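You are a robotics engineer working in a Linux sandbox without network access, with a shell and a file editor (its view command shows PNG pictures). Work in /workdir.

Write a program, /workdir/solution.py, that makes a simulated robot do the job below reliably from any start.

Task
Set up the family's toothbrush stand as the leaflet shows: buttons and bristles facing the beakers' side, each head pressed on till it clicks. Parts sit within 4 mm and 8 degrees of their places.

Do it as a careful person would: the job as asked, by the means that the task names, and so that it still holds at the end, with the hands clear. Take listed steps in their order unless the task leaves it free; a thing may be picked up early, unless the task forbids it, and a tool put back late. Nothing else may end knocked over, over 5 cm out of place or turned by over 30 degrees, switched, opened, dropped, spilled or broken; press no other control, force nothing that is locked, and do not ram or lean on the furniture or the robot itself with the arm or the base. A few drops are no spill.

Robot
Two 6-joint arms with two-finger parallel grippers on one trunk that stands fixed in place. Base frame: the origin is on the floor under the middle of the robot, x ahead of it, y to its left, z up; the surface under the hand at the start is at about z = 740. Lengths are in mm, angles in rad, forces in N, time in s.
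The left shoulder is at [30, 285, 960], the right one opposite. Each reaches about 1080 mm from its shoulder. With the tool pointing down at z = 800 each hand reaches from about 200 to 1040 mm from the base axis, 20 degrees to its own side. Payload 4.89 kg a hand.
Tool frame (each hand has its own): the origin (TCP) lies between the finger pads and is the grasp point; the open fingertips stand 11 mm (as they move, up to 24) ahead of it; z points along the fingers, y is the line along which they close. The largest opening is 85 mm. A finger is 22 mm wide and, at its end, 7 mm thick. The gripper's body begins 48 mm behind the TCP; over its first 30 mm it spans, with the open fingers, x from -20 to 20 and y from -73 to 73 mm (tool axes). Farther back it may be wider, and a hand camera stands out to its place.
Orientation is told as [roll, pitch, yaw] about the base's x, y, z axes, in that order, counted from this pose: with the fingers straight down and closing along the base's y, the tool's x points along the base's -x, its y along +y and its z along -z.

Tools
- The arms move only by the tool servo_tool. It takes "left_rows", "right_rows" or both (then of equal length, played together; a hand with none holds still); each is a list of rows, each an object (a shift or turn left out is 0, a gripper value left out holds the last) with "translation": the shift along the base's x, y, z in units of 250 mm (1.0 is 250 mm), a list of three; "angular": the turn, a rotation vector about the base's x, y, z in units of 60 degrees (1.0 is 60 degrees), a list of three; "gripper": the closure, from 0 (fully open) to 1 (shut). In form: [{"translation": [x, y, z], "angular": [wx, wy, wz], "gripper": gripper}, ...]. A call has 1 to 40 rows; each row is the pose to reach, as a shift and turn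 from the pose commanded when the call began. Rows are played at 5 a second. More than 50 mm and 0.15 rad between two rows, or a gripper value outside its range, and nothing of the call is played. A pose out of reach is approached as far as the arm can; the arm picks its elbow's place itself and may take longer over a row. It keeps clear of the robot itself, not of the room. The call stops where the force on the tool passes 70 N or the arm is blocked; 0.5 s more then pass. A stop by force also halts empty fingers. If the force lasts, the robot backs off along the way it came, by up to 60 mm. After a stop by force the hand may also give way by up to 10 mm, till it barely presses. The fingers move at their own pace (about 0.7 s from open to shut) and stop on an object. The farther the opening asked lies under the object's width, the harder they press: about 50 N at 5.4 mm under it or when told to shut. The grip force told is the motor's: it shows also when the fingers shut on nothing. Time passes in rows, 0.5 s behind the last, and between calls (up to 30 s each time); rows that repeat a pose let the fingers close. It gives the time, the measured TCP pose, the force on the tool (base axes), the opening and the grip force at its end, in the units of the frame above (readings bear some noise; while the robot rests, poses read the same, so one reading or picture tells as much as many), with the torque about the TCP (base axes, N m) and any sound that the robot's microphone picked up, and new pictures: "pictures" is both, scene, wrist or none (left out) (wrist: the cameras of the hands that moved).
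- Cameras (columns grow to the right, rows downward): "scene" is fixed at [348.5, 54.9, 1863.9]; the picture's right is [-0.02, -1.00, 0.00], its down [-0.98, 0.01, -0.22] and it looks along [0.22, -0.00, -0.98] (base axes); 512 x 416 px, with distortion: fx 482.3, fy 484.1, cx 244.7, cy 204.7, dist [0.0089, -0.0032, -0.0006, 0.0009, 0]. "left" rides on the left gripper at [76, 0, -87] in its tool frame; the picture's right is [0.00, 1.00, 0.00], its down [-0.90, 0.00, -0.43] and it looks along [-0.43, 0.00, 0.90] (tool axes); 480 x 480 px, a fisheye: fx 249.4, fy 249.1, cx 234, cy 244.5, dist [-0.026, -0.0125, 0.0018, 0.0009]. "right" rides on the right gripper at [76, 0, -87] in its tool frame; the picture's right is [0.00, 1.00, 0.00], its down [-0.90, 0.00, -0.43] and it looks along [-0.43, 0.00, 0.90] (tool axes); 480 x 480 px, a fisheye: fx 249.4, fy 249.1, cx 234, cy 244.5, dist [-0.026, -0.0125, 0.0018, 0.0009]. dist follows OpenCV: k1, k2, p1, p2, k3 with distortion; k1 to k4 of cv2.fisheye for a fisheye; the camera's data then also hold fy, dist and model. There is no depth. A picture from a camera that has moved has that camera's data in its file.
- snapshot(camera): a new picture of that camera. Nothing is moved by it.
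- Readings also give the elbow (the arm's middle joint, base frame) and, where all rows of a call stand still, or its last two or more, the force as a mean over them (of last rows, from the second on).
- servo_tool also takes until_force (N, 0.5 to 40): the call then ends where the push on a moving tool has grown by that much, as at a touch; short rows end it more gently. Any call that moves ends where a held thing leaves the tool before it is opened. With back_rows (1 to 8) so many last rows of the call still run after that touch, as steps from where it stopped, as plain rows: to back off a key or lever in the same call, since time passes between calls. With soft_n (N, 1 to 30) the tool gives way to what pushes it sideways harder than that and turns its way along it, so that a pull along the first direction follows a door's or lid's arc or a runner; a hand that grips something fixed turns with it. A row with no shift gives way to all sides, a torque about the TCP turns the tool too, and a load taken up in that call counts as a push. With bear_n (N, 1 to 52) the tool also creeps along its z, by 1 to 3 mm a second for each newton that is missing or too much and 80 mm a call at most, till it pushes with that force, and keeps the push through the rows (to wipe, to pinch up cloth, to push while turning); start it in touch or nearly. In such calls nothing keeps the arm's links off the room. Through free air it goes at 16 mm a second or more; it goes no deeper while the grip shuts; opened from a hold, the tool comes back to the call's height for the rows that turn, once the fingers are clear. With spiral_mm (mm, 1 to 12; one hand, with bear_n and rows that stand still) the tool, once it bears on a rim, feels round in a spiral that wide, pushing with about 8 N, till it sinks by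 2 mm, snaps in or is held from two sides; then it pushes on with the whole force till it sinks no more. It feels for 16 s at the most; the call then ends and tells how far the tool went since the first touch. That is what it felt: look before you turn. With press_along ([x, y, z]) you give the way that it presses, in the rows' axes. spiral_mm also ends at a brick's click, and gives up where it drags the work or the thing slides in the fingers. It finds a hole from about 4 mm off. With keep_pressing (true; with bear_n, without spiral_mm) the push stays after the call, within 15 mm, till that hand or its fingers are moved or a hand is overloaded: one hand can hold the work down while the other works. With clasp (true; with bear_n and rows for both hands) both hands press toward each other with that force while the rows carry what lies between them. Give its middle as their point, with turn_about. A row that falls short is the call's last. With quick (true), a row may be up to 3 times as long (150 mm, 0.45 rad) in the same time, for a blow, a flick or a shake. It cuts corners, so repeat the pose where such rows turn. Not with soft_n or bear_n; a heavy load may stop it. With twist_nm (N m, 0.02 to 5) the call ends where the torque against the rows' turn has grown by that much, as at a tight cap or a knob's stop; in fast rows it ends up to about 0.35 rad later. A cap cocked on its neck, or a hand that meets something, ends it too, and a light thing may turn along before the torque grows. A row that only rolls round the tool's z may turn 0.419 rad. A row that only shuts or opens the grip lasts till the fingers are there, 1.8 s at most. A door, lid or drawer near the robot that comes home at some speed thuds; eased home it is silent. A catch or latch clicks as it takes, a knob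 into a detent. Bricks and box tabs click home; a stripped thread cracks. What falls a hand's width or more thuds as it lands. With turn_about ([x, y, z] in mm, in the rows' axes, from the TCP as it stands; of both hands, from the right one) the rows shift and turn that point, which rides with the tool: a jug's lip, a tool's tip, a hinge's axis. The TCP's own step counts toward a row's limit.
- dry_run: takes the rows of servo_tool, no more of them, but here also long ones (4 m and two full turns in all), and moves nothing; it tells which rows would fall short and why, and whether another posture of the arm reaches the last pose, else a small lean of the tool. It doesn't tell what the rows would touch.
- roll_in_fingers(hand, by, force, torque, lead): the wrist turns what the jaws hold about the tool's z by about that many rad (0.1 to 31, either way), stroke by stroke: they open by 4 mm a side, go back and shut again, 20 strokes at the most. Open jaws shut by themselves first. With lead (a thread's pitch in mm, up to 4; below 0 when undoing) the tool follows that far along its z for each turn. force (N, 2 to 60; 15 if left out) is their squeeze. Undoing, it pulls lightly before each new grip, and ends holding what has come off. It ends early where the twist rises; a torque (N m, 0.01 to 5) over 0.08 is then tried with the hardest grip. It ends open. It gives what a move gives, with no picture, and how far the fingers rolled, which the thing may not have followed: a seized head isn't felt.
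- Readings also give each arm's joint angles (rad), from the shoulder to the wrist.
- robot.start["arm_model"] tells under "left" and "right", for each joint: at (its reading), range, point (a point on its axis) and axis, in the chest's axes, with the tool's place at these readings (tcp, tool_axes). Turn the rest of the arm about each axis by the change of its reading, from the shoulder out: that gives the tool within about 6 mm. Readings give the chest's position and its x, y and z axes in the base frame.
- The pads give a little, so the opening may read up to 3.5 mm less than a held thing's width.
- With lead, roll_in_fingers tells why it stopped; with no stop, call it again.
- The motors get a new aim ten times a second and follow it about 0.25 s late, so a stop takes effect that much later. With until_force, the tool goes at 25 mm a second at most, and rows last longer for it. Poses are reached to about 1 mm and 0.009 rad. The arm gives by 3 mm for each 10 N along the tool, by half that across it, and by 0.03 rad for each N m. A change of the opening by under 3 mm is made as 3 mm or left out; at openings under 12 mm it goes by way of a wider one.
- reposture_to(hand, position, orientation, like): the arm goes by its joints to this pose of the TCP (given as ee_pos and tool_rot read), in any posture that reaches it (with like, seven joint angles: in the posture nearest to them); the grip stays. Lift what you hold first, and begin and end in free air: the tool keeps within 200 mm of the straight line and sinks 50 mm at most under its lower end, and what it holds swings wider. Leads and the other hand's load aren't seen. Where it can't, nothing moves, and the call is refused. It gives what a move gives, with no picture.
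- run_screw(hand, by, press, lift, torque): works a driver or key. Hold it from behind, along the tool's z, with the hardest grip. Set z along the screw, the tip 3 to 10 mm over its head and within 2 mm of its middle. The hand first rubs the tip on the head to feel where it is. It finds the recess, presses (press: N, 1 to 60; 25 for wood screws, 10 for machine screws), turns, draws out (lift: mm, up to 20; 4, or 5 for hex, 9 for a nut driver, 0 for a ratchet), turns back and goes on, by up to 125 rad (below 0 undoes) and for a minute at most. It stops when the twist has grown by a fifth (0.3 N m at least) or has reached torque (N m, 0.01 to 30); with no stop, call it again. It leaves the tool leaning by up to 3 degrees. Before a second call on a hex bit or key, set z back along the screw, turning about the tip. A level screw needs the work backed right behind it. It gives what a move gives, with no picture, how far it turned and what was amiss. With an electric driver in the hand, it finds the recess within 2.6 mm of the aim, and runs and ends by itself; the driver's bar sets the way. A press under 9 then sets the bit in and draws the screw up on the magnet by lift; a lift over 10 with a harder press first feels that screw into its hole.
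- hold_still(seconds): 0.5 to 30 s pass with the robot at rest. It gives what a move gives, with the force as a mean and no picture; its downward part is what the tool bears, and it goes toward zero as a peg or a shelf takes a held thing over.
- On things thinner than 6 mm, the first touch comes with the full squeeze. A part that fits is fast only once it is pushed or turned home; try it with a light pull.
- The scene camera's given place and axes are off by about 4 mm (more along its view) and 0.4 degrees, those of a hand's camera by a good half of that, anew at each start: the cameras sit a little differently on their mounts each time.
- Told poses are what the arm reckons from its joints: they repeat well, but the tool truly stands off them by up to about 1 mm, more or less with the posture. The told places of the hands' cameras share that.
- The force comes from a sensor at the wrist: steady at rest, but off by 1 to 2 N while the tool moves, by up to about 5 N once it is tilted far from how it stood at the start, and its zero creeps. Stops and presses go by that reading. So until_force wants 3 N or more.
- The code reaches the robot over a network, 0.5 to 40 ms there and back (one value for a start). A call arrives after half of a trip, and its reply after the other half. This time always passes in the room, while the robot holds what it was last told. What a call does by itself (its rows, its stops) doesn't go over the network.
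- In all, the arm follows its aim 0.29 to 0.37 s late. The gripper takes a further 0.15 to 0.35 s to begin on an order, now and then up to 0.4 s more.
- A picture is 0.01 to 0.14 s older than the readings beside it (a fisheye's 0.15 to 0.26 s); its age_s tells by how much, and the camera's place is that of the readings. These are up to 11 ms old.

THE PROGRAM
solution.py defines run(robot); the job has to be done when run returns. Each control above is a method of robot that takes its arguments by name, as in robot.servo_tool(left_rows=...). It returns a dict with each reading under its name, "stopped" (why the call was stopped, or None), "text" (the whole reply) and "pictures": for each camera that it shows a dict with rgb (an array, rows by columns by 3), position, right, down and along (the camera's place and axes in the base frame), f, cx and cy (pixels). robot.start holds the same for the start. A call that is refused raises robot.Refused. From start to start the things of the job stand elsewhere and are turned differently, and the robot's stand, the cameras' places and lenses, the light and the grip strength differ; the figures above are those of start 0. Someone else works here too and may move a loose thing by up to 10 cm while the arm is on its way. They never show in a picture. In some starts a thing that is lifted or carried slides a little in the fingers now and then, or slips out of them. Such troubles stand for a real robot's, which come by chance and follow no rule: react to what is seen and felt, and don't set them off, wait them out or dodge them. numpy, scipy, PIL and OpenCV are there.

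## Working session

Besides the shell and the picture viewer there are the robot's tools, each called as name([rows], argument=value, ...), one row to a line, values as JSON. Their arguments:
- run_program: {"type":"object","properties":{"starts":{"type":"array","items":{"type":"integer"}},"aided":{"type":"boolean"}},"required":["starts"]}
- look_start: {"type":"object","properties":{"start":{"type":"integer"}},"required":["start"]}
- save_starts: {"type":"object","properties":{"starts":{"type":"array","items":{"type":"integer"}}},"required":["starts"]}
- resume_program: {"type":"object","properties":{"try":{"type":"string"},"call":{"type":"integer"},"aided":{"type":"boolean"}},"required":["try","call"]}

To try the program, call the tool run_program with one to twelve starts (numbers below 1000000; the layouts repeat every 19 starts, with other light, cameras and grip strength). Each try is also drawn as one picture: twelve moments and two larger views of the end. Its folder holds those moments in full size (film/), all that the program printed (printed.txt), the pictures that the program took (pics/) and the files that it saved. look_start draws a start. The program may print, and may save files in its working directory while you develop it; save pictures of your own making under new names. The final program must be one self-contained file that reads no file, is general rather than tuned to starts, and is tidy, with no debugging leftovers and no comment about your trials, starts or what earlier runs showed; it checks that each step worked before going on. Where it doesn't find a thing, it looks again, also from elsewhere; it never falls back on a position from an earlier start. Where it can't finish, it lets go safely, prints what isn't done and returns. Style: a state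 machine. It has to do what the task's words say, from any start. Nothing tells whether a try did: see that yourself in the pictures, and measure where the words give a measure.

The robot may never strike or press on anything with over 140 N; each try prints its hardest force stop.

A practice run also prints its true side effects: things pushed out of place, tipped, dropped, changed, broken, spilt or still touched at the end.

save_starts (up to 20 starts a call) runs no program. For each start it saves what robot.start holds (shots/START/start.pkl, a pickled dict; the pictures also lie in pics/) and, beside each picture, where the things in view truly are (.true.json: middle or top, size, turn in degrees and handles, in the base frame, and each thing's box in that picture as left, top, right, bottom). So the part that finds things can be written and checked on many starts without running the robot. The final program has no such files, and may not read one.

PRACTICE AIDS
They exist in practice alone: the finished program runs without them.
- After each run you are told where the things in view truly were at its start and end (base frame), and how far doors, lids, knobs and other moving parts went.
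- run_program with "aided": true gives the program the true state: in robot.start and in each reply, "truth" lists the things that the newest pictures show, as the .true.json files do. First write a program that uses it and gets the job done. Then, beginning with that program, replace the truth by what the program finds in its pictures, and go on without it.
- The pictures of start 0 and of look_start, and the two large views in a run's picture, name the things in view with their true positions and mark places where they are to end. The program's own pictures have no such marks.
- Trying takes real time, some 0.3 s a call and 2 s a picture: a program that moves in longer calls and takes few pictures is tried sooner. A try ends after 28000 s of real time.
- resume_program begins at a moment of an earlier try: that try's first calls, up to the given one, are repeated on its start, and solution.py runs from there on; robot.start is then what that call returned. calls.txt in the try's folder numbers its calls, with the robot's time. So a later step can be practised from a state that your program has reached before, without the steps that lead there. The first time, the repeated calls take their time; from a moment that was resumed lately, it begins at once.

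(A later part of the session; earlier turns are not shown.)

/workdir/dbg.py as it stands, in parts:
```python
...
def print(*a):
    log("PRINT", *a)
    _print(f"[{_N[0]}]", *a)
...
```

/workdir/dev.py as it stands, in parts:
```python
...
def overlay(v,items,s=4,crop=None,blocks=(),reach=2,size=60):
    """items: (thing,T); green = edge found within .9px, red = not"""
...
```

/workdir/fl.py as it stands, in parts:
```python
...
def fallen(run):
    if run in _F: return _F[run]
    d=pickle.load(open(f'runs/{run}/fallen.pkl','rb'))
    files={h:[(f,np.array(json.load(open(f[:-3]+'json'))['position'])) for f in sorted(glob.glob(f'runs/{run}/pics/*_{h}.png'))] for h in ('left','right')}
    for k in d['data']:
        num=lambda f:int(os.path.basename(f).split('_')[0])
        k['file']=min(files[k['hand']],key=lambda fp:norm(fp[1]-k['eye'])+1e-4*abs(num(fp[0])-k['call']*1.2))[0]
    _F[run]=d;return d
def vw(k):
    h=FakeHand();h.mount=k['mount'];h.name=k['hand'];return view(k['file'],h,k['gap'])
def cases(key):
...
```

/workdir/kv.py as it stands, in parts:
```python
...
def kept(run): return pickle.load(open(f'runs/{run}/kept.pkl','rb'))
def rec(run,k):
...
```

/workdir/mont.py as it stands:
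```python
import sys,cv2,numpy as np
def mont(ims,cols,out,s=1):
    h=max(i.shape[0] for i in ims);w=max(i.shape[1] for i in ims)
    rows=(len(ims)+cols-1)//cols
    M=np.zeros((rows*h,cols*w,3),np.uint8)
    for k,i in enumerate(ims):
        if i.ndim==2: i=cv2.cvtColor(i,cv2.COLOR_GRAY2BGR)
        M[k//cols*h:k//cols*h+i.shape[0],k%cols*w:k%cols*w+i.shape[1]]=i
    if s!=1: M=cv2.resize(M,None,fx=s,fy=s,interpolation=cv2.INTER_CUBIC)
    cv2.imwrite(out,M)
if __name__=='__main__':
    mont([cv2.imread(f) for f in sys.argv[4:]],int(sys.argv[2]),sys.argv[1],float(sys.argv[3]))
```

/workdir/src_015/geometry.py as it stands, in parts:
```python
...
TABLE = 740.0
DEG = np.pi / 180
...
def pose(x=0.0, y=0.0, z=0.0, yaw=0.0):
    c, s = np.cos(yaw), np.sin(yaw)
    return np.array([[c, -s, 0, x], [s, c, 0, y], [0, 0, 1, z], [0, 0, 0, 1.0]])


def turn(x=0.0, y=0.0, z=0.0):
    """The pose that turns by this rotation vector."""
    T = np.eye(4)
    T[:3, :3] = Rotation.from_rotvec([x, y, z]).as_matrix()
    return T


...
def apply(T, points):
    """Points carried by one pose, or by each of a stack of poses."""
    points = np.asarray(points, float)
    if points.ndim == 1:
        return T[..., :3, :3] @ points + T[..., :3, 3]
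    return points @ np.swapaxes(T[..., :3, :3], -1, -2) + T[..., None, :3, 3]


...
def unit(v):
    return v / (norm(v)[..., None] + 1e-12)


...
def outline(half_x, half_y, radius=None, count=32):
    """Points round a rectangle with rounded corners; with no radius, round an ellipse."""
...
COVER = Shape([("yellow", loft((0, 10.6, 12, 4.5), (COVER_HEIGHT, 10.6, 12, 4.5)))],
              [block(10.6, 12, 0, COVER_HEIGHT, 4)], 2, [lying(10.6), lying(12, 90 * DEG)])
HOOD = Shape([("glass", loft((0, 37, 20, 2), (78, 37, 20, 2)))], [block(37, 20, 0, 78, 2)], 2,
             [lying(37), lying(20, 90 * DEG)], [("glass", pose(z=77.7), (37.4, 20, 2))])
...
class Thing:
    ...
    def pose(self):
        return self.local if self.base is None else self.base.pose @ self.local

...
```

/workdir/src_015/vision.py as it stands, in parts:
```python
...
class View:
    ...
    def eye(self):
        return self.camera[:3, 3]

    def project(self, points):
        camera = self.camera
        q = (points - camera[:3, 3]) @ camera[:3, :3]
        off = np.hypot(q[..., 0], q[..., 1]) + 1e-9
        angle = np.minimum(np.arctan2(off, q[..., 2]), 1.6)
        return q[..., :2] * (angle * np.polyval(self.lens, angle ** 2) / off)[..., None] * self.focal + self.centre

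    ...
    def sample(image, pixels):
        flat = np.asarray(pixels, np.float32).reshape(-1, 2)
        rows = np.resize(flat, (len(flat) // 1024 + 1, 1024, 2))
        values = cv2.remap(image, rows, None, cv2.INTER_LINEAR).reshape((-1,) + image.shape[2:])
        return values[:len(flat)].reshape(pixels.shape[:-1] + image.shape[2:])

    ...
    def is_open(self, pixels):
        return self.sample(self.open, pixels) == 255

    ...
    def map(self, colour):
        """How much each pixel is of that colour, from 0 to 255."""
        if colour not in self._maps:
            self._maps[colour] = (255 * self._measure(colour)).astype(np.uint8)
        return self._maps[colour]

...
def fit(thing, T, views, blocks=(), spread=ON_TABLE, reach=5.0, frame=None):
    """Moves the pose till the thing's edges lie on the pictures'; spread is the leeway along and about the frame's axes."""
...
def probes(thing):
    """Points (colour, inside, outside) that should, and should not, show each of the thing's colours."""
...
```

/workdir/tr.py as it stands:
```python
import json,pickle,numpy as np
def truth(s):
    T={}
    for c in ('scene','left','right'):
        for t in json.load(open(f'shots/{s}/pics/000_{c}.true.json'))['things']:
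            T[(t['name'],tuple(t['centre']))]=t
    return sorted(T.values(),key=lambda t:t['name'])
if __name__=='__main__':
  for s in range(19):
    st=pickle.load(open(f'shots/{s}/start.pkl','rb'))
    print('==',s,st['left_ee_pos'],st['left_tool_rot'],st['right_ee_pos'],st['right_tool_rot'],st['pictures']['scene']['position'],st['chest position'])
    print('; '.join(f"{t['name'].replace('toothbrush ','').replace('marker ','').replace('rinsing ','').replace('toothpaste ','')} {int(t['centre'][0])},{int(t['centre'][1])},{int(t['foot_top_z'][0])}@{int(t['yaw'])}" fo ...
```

View /workdir/v/b.png

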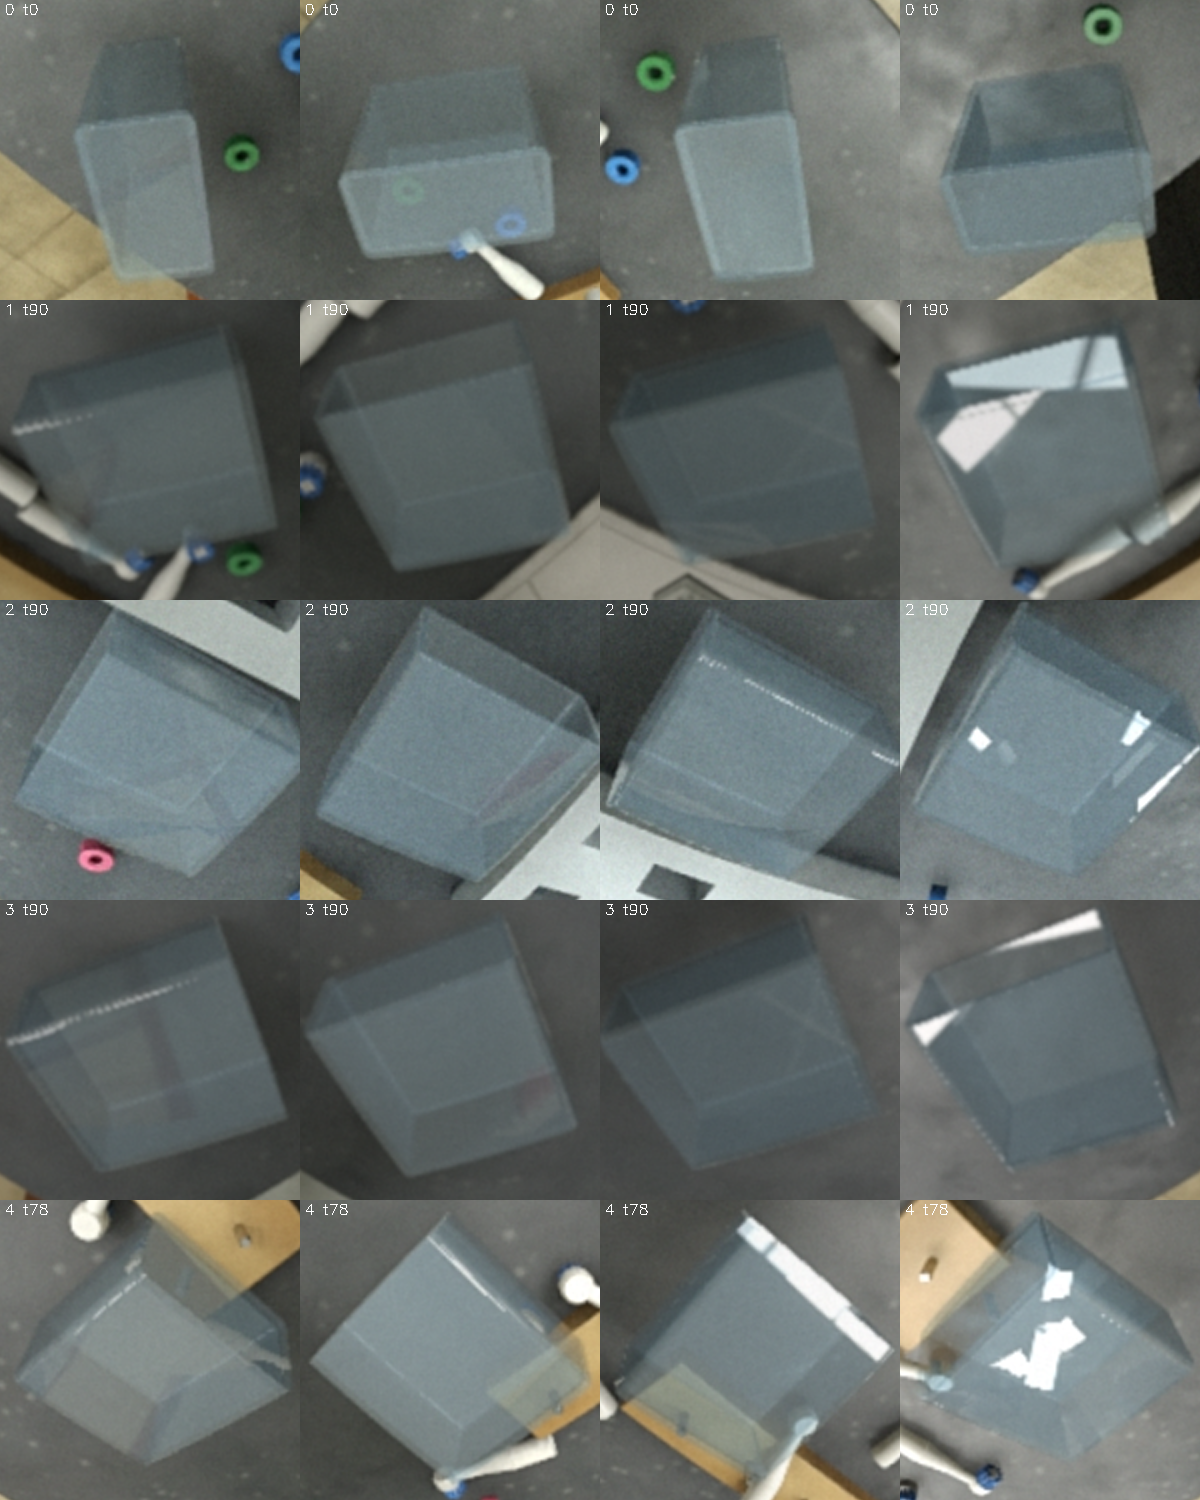

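```bash
cd /workdir && cat > f1.py <<'E'
from fl import *
log=lambda *a:None
import dev;dev.log=log
FL=lambda h:pose(z=h)@turn(x=np.pi)
def variants(sh,c,yaw):
    rests=[np.eye(4),FL(sh.height)]+sh.rests
    for ri,r in enumerate(rests):
        m=apply(r,sh.middle)
        for q in range(4 if abs(r[2,2])<.9 else 2):
            yield (ri,q),pose(c[0],c[1],TABLE,yaw+q*np.pi/2)@pose(-m[0],-m[1])@r
def face(th,T,z,views):
    half=th.shape.corners.max(0)[:2]
    g=np.array([(x,y,z) for x in np.linspace(-1,1,13)*(half[0]-1.5) for y in np.linspace(-1,1,13)*(half[1]-1.5)])
    g=g[~((np.abs(g[:,0])>half[0]-2.5)&(np.abs(g[:,1])>half[1]-2.5))]
    P=apply(T,g);o=[]
    for v in views:
        f=unit(v.eye-P.mean(0))@T[:3,2]*(1 if z else -1)
        if f>.2:
            px=v.project(P);ok=v.is_open(px);rgb=v.sample(v.rgb,px)[ok]/v.grey
            if ok.mean()<.5: continue
            if th.shape is COVER:
                b=np.log(rgb[:,:2].sum(1)+.05);o.append(f'{f:.2f}:{b.std():.2f}')
            else:
                t=(rgb[:,2]+.5*rgb[:,1]-1.5*rgb[:,0]);o.append(f'{f:.2f}:{np.median(t):.3f}')
    return ' '.join(o)
for key,sh in (('cover',COVER),('hood',HOOD)):
    for i,(run,e,ks) in enumerate(cases(key)):
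        th=Thing('',sh);vs=[vw(k) for k in ks];R=[]
        for k,T in variants(sh,e['centre'],e['yaw']*DEG):
            r=fit(th,T,vs,[],reach=6);R.append((r.closeness,k,r))
        R.sort(key=lambda r:-r[0])
        print(key,i,e['centre'],e['tilt'],' '.join(f'{k}{c:.2f}' for c,k,r in R[:5]))
        for c,k,r in ([R[0]] if sh is COVER else R[:4]):
            print('     ',k,apply(r.pose,sh.middle).round(1),'foot',face(th,r.pose,0,vs),'| top',face(th,r.pose,sh.height,vs))
E
python f1.py
```

```text
cover 0 [501.0, 314.0, 752.0] 90 (3, 1)0.69 (3, 3)0.69 (2, 3)0.36 (2, 1)0.35 (1, 0)0.29
      (3, 1) [501.  314.3 752. ] foot 0.49:0.26 | top 0.50:0.13 0.20:0.13
cover 1 [695.0, 267.0, 753.0] 0 (0, 0)0.75 (1, 0)0.75 (1, 1)0.43 (0, 1)0.43 (2, 3)0.26
      (0, 0) [695.2 266.9 753.8] foot  | top 0.76:0.01 0.76:0.01 0.76:0.03 0.76:0.01
cover 2 [730.0, 388.0, 750.0] 90 (2, 2)0.68 (2, 0)0.68 (3, 2)0.45 (3, 0)0.44 (1, 1)0.31
      (2, 2) [729.7 387.7 750.6] foot 0.32:0.24 0.36:0.13 | top 0.32:0.12 0.43:0.10
cover 3 [740.0, 606.0, 752.0] 90 (3, 1)0.60 (3, 3)0.60 (2, 1)0.37 (2, 3)0.37 (0, 0)0.30
      (3, 1) [740.5 606.6 752. ] foot 0.50:0.12 | top 0.51:0.12
cover 4 [453.0, -65.0, 750.0] 90 (2, 2)0.50 (2, 0)0.50 (3, 2)0.50 (3, 0)0.50 (0, 0)0.36
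      (2, 2) [452.8 -64.6 750.6] foot 0.43:0.13 0.31:0.11 | top 0.43:0.14 0.31:0.27
cover 5 [687.0, 413.0, 753.0] 0 (0, 0)0.50 (1, 0)0.50 (1, 1)0.36 (0, 1)0.34 (2, 2)0.34
      (0, 0) [686.3 412.3 753.8] foot  | top 0.76:0.05 0.81:0.09 0.81:0.14 0.76:0.04
cover 6 [693.0, 257.0, 750.0] 90 (2, 2)0.67 (2, 0)0.67 (3, 2)0.52 (3, 0)0.52 (1, 1)0.33
      (2, 2) [694.2 257.7 750.6] foot 0.40:0.21 | top 0.52:0.12
cover 7 [694.0, 215.0, 750.0] 90 (2, 0)0.47 (2, 2)0.46 (3, 2)0.43 (3, 0)0.41 (0, 1)0.37
      (2, 0) [694.6 214.4 750.6] foot 0.51:0.14 | top 0.56:0.18
cover 8 [883.0, 377.0, 750.0] 90 (2, 2)0.65 (2, 0)0.64 (3, 2)0.52 (3, 0)0.51 (1, 1)0.45
      (2, 2) [883.5 376.8 750.6] foot 0.53:0.13 | top 
cover 9 [793.0, 339.0, 750.0] 90 (2, 2)0.46 (2, 0)0.45 (3, 0)0.37 (0, 1)0.33 (3, 2)0.33
      (2, 2) [793.9 339.9 750.6] foot 0.57:0.17 | top 0.57:0.14
cover 10 [541.0, 162.0, 750.0] 90 (2, 2)0.74 (2, 0)0.74 (3, 0)0.39 (3, 2)0.39 (0, 1)0.35
      (2, 2) [541.1 161.8 750.6] foot 0.56:0.15 | top 0.56:0.15
cover 11 [536.0, 244.0, 753.0] 180 (1, 0)0.84 (0, 0)0.83 (2, 3)0.39 (2, 1)0.39 (1, 1)0.37
      (1, 0) [536.4 243.3 753.8] foot 0.75:0.56 0.75:0.44 0.76:0.51 0.76:0.73 | top 
cover 12 [626.0, 269.0, 752.0] 90 (3, 1)0.69 (3, 3)0.68 (2, 3)0.44 (2, 1)0.44 (0, 0)0.36
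      (3, 1) [625.2 269.7 752. ] foot 0.50:0.11 | top 0.55:0.22
cover 13 [531.0, 274.0, 752.0] 90 (3, 3)0.68 (3, 1)0.68 (2, 3)0.51 (2, 1)0.50 (1, 0)0.42
      (3, 3) [531.  274.2 752. ] foot 0.49:0.10 | top 0.49:0.14
cover 14 [503.0, 148.0, 750.0] 90 (2, 0)0.60 (2, 2)0.60 (3, 0)0.44 (3, 2)0.44 (0, 1)0.35
      (2, 0) [502.6 148.6 750.6] foot 0.35:0.08 0.34:0.24 | top 0.38:0.21 0.37:0.25
hood 0 [499.0, -159.0, 779.0] 0 (1, 0)0.67 (0, 0)0.63 (2, 2)0.38 (2, 0)0.36 (3, 2)0.16
      (1, 0) [ 499.1 -158.9  779. ] foot 0.77:0.134 0.77:0.197 0.77:0.250 0.77:0.375 | top 
      (0, 0) [ 499.1 -158.9  779. ] foot  | top 0.77:0.139 0.77:0.197 0.77:0.250 0.77:0.375
      (2, 2) [ 500.4 -157.   777. ] foot 0.37:0.098 | top 0.39:0.159
      (2, 0) [ 497.8 -161.   777. ] foot 0.37:0.137 | top 0.39:0.114
hood 1 [745.0, -362.0, 760.0] 90 (3, 3)0.54 (3, 1)0.50 (3, 2)0.37 (3, 0)0.32 (2, 1)0.23
      (3, 3) [ 745.3 -362.5  760. ] foot 0.41:0.341 | top 0.41:0.059
      (3, 1) [ 745.  -362.3  760. ] foot 0.41:0.058 | top 0.41:0.345
      (3, 2) [ 742.5 -364.3  760. ] foot 0.40:0.151 | top 0.42:0.153
      (3, 0) [ 744.9 -359.5  760. ] foot 0.40:0.082 | top 0.42:0.303
hood 2 [529.0, 1.0, 760.0] 90 (3, 3)0.54 (3, 1)0.50 (3, 0)0.42 (3, 2)0.37 (2, 3)0.27
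      (3, 3) [530.5   0.7 760. ] foot 0.33:0.188 | top 0.34:0.062
      (3, 1) [530.4   0.5 760. ] foot 0.34:0.063 | top 0.33:0.186
      (3, 0) [532.9   2.9 760. ] foot 0.31:-0.003 | top 0.35:0.181
      (3, 2) [527.5   1.1 760. ] foot 0.33:0.081 | top 0.35:0.081
hood 3 [556.0, -459.0, 760.0] 90 (3, 3)0.59 (3, 1)0.59 (3, 0)0.39 (3, 2)0.34 (1, 0)0.24
      (3, 3) [ 556.5 -460.1  760. ] foot 0.39:0.169 | top 0.38:0.094
      (3, 1) [ 556.3 -460.3  760. ] foot 0.38:0.094 | top 0.39:0.173
      (3, 0) [ 556.8 -463.   760. ] foot 0.37:0.086 | top 0.40:0.125
      (3, 2) [ 558.2 -458.4  760. ] foot 0.38:0.083 | top 0.39:0.181
hood 4 [535.0, -376.0, 768.0] 78 (3, 0)0.28 (3, 1)0.27 (3, 2)0.26 (3, 3)0.25 (1, 1)0.23
      (3, 0) [ 537.4 -374.7  760. ] foot 0.25:0.145 | top 0.23:0.005
      (3, 1) [ 538.4 -374.2  760. ] foot 0.24:-0.416 | top 0.28:0.116
      (3, 2) [ 537.4 -374.   760. ] foot 0.23:0.001 | top 0.25:0.166
      (3, 3) [ 535.1 -374.9  760. ] foot 0.26:0.082 | top 0.25:-0.103
```

```bash
cd /workdir && cat > f2.py <<'E'
from fl import *
log=lambda *a:None
import dev;dev.log=log
exec(open('f1.py').read().split("def face")[0].split("dev.log=log")[1])
def face(th,T,z,views):
    half=th.shape.corners.max(0)[:2];o=[]
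    for j,v in enumerate(views):
        f=unit(v.eye-apply(T,[0,0,z]))@T[:3,2]*(1 if z else -1)
        def samp(g):
            px=v.project(apply(T,np.c_[g,np.full(len(g),z)]));return v.sample(v.rgb,px)/v.grey,v.is_open(px)
        if th.shape is COVER and f>.25:
            g=np.array([(x,y) for x in np.linspace(-1,1,9)*(half[0]-3) for y in np.linspace(-1,1,9)*(half[1]-3)])
            rgb,ok=samp(g);b=np.log(rgb[:,:2].sum(1)+.05);A=np.c_[g,np.ones(len(g))]
            res=b-A@np.linalg.lstsq(A,b,rcond=None)[0]
            L=[np.log(samp(outline(half[0]-d,half[1]-d,max(4.5-d,1),64)*1)[0][:,:2].sum(1)+.05) for d in (0.3,0.9,1.5,2.5,3.2)]
            t=np.linspace(-1,1,9)
            def ring(d): return np.array([(s*(half[0]-d),a*(half[1]-4)) for s in (1,-1) for a in t]+[(a*(half[0]-4),s*(half[1]-d)) for s in (1,-1) for a in t])
            L=[np.log(samp(ring(d))[0][:,:2].sum(1)+.05) for d in (0.3,0.9,1.5,2.8,3.5)]
            rim=(np.max(L[:3],0)-np.mean(L[3:],0)).reshape(4,-1).mean(1)
            o.append(f'v{j} {f:.2f}: {res.std():.3f} m{b.mean():.2f} {np.sort(rim).round(2)}')
        elif th.shape is HOOD and abs(f)>.2:
            g=np.array([(x,y) for x in np.linspace(-1,1,13)*(half[0]-6) for y in np.linspace(-1,1,9)*(half[1]-5)])
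            rgb,ok=samp(g);t=(rgb[:,2]+.5*rgb[:,1]-1.5*rgb[:,0]);o.append(f'v{j} {f:.2f}:{np.median(t):.3f}')
    return ' '.join(o)
for key,sh in (('cover',COVER),('hood',HOOD)):
    for i,(run,e,ks) in enumerate(cases(key)):
        th=Thing('',sh);vs=[vw(k) for k in ks];R=[]
        for k,T in variants(sh,e['centre'],e['yaw']*DEG):
            if k[1]<2: r=fit(th,T,vs,[],reach=6);R.append((r.closeness,k,r))
        R.sort(key=lambda r:-r[0])
        for c,k,r in R[:1]:
            print(key,i,k,'F',face(th,r.pose,0,vs),'| T',face(th,r.pose,sh.height,vs))
E
python f2.py; python fl.py cover 10 15 >/dev/null
```

```text
cover 0 (3, 1) F v0 0.49: 0.154 m0.41 [-0.16  0.36  0.43  0.79] | T v2 0.50: 0.029 m0.53 [-0.05  0.    0.11  0.12]
cover 1 (0, 0) F  | T v0 0.76: 0.008 m1.42 [0.   0.01 0.01 0.02] v1 0.76: 0.006 m1.47 [0.   0.   0.01 0.01] v2 0.76: 0.007 m1.32 [0.01 0.01 0.01 0.02] v3 0.76: 0.006 m1.43 [-0.01  0.01  0.01  0.02]
cover 2 (2, 0) F v2 0.32: 0.038 m0.39 [-0.05 -0.02  0.01  0.09] v3 0.43: 0.028 m0.43 [-0.07 -0.05  0.09  0.28] | T v0 0.32: 0.201 m0.60 [-0.2   0.16  0.16  0.63] v1 0.36: 0.082 m0.91 [-0.14  0.19  0.2   0.31]
cover 3 (3, 1) F v0 0.50: 0.040 m0.93 [-0.25 -0.05  0.    0.02] | T v2 0.51: 0.068 m0.62 [-0.12  0.03  0.26  0.59]
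cover 4 (2, 0) F v2 0.43: 0.095 m0.19 [-0.08  0.26  0.26  0.71] v3 0.31: 0.197 m0.34 [-0.05  0.02  0.51  0.66] | T v0 0.43: 0.042 m0.81 [-0.19 -0.07  0.02  0.04] v1 0.31: 0.039 m0.91 [-0.14 -0.1  -0.03  0.07]
cover 5 (0, 0) F  | T v0 0.76: 0.011 m1.24 [-0.11  0.    0.01  0.02] v1 0.81: 0.022 m1.26 [-0.2  -0.05 -0.01  0.01] v2 0.81: 0.077 m1.34 [-0.12 -0.06 -0.04 -0.01] v3 0.76: 0.011 m1.14 [-0.01 -0.    0.01  0.01]
cover 6 (2, 0) F v1 0.52: 0.029 m1.09 [-0.28 -0.03 -0.01  0.03] | T v3 0.40: 0.133 m0.66 [-0.05  0.03  0.34  0.44]
cover 7 (2, 0) F v3 0.51: 0.107 m0.23 [-0.02  0.02  0.12  0.68] | T v1 0.56: 0.061 m0.82 [-0.3  -0.07  0.01  0.03]
cover 8 (2, 0) F  | T v1 0.53: 0.039 m0.85 [-0.2  -0.    0.02  0.03]
cover 9 (2, 0) F v3 0.57: 0.019 m0.38 [-0.06  0.01  0.04  0.19] | T v1 0.57: 0.088 m0.77 [-0.22  0.23  0.31  0.58]
cover 10 (2, 0) F v3 0.56: 0.028 m0.28 [-0.13  0.06  0.11  0.22] | T v1 0.56: 0.069 m0.90 [-0.26  0.13  0.27  0.58]
cover 11 (1, 0) F v0 0.75: 0.294 m0.29 [0.53 0.88 1.01 1.14] v1 0.75: 0.264 m0.50 [0.55 0.58 0.62 0.96] v2 0.76: 0.294 m0.59 [0.53 0.58 0.73 1.13] v3 0.76: 0.434 m-0.05 [0.56 0.77 1.01 1.69] | T 
cover 12 (3, 1) F v1 0.50: 0.036 m0.71 [-0.13  0.    0.02  0.18] | T v3 0.55: 0.157 m-0.16 [0.03 0.07 0.42 0.98]
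cover 13 (3, 1) F v2 0.49: 0.070 m0.40 [-0.1  -0.09  0.29  0.72] | T v0 0.49: 0.029 m0.71 [-0.1  -0.03 -0.02  0.16]
cover 14 (2, 0) F v0 0.35: 0.034 m0.66 [-0.01  0.    0.04  0.05] v1 0.34: 0.164 m0.52 [0.   0.01 0.16 0.29] | T v2 0.38: 0.138 m0.21 [-0.04  0.24  0.38  0.78] v3 0.37: 0.180 m0.05 [-0.01  0.03  0.49  0.79]
hood 0 (1, 0) F v0 0.77:0.139 v1 0.77:0.206 v2 0.77:0.250 v3 0.77:0.382 | T v0 -0.88:0.131 v1 -0.88:0.116 v2 -0.88:0.189 v3 -0.88:0.271
hood 1 (3, 1) F v0 -0.35:0.087 v1 0.41:0.052 v3 -0.69:0.219 | T v1 -0.69:0.183 v2 -0.35:0.362 v3 0.41:0.373
hood 2 (3, 1) F v1 0.34:0.060 v2 -0.47:0.151 v3 -0.64:0.152 | T v0 -0.48:0.139 v1 -0.65:0.212 v3 0.33:0.197
hood 3 (3, 1) F v1 -0.68:0.109 v2 -0.41:0.169 v3 0.38:0.088 | T v0 -0.40:0.118 v1 0.39:0.174 v3 -0.68:0.306
hood 4 (3, 0) F v0 -0.51:0.162 v1 -0.55:0.181 v3 0.25:0.155 | T v1 0.23:0.009 v2 -0.52:0.310 v3 -0.56:0.312
```

View /workdir/v/a.png

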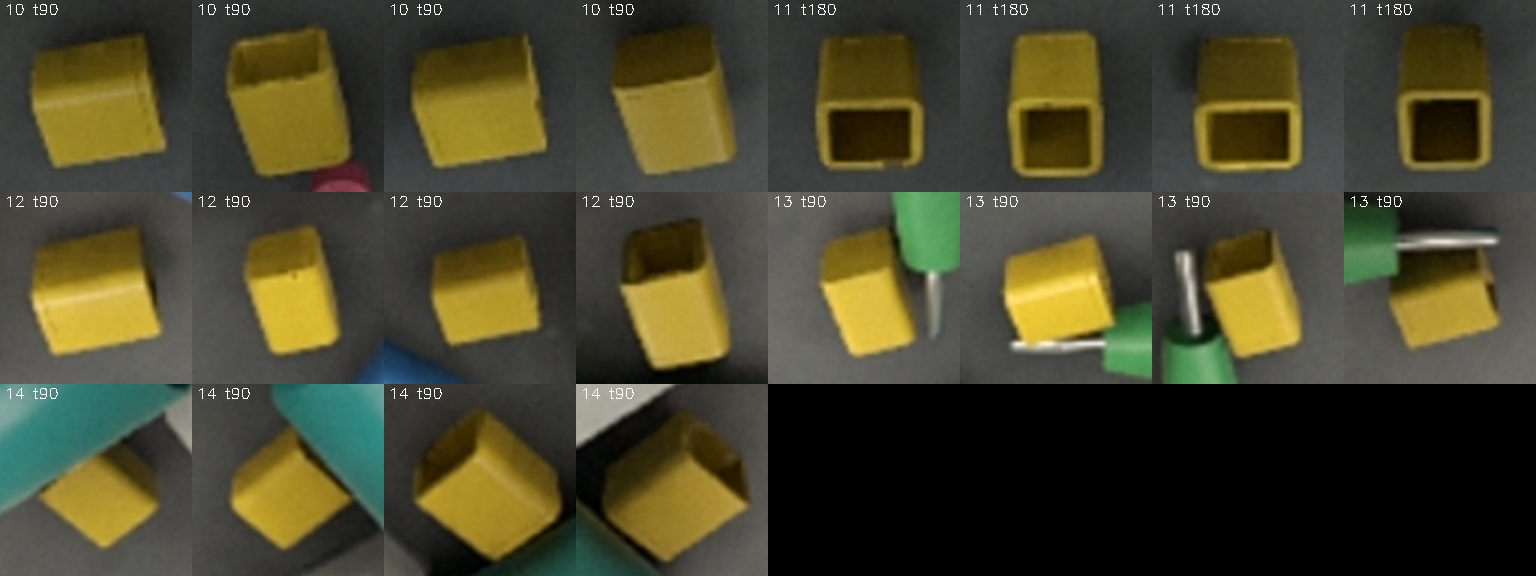

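```bash
cd /workdir && python - <<'E'
from fl import *
for run in ('016_start0','016_start10'):
    d=fallen(run);last=None
    for k in d['data']:
        e=next((e for e in k['truth'] if 'stand' in e['name']),None)
        if e and e['centre']!=last: print(run,k['call'],k['tag'],k['eye'],e['centre'],e['yaw']);last=e['centre']
E
grep -h "trouble\|dropped" runs/016_start0/log.txt | cut -c1-110; grep -h "trouble" runs/016_start10/log.txt | cut -c1-110;  sed -n '336,339p' runs/015_start10/calls.txt | cut -c1-400; sed -n '203,206p' runs/015_start11/calls.txt | cut -c1-400
```

```text
016_start0 27 after pink ring [ 650.5  -94.5 1076.2] [701.0, 102.0, 760.0] 130.0
016_start10 26 after pink ring [ 510.3  137.7 1126.5] [743.0, 143.0, 760.0] -109.0
[27] dropped pink ring 54 [ 734. -137.  740.] [{'name': 'pink marker ring', 'centre': [741.0, -175.0, 744.0], 
[29] trouble blue ring the stand is not where it was
[42] dropped green ring 132 [ 541.2 -252.3  740. ] [{'name': 'green marker ring', 'centre': [515.0, -206.0, 74
[53] dropped cover 58 [547.4 360.9 740. ] [{'name': 'head cover', 'centre': [501.0, 314.0, 752.0], 'size': [21
[55] trouble cover the stand is not where it was
[68] dropped cover 93 [752.1 405.7 740. ] [{'name': 'head cover', 'centre': [501.0, 314.0, 752.0], 'size': [21
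[80] dropped head 80 [ 622.6 -325.5  754. ] []
[91] dropped head 69 [ 635.8 -281.3  754. ] []
[103] dropped head 121 [ 649.2 -236.2  754. ] []
[114] dropped head 187 [ 662.  -192.1  754. ] [{'name': 'brush head', 'centre': [648.0, -182.0, 788.0], 'size'
[116] trouble head the stand is not where it was
[129] dropped tube 173 [ 534.6 -299.7  740. ] [{'name': 'red toothpaste tube', 'centre': [322.0, -80.0, 12.0],
[131] trouble hood the stand is not where it was
[144] dropped purple beaker 143 [548.7 431.3 740. ] [{'name': 'purple rinsing beaker', 'centre': [606.0, 421.0
[146] trouble teal beaker the stand is not where it was
[159] dropped pink handle 179 [751.3 493.2 740. ] [{'name': 'pink toothbrush handle', 'centre': [755.0, 488.0,
[170] dropped blue handle 119 [784.2 321.2 740. ] [{'name': 'blue toothbrush handle', 'centre': [652.0, 468.0,
[181] dropped green handle 127 [854.8 312.6 740. ] [{'name': 'green toothbrush handle', 'centre': [988.0, 269.
336 701.5 s servo_tool
337 703.6 s servo_tool
338 705.5 s servo_tool
339 707.9 s servo_tool
203 454.2 s servo_tool
204 456.3 s servo_tool
205 457.6 s servo_tool
206 460.1 s servo_tool
```

```bash
cd /workdir && grep -h "refit stand" runs/01[45]_*/log.txt | awk '{print $(NF-1)}' | sort -n | awk '{a[NR]=$1} END{print NR, a[1],a[2],a[3],a[5],a[10],a[20],a[int(NR/2)]}'; grep -h "weak" runs/01[45]_*/log.txt | awk '{$1="";print}' | sort -k1,3 | awk '{n=$2" "($3~/^-?[0-9]/?"":$3); c[n]++} END{for(k in c)print k,c[k]}'; grep -h "weak" runs/015_*/log.txt | grep -v tube | cut -c1-80 | head -20; python - <<'E'
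from kv import *
ims=[]
for run,c in (('015_start10',485),('015_start10',497),('015_start18',None)):
    K=kept(run);k=[k for k in K if k['name']=='tube' and (c is None or k['call']==c)][0]
    v,t,b=rec(run,k);mid=apply(k['after'],t.shape.middle)
    ims.append(overlay(v,[],2,mid,size=80))
    for col in ('red','pale'):
        v.raw=cv2.cvtColor(v.map(col),cv2.COLOR_GRAY2BGR);ims.append(overlay(v,[],2,mid,size=80))
    px=v.project(apply(k['after'],probes(t)[0][1]));rgb=v.sample(v.rgb,px)/v.grey
    print(cv2.cvtColor(rgb[None].astype(np.float32),cv2.COLOR_RGB2HSV)[0][::4].T)
mont(ims,3,'v/a.png')
E
```

```text
1027 0.45 0.47 0.50 0.54 0.63 0.70 0.93
stand  2
head  4
teal beaker 2
pink ring 1
blue ring 1
hood  1
cover  2
tube  71
blue handle 6
green handle 4
[80]   weak blue ring 0.0 1.0 0.04 2
[169]   weak hood 0.03 0.54 0.84 66
[[43.77  3.59 42.6   3.46 44.37  3.42 37.41 11.81 44.28 45.01]
 [ 0.13  0.7   0.12  0.7   0.11  0.74  0.1   0.42  0.08  0.14]
 [ 1.86  1.26  1.88  1.3   1.88  1.26  1.98  1.44  1.97  1.62]]
[[40.04  6.63 45.2   7.34 45.89  8.05 34.65 16.36 39.35 37.3 ]
 [ 0.08  0.35  0.07  0.4   0.09  0.44  0.08  0.24  0.1   0.13]
 [ 2.31  1.98  2.6   1.95  2.34  1.91  2.14  2.12  2.09  2.07]]
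[[ 1.45 43.53  1.53 45.02  3.   38.35 13.78 41.84 41.45 46.22]
 [ 0.56  0.11  0.59  0.08  0.63  0.09  0.31  0.09  0.13  0.08]
 [ 1.37  1.89  1.4   1.99  1.32  1.73  1.59  1.72  1.79  1.67]]
```

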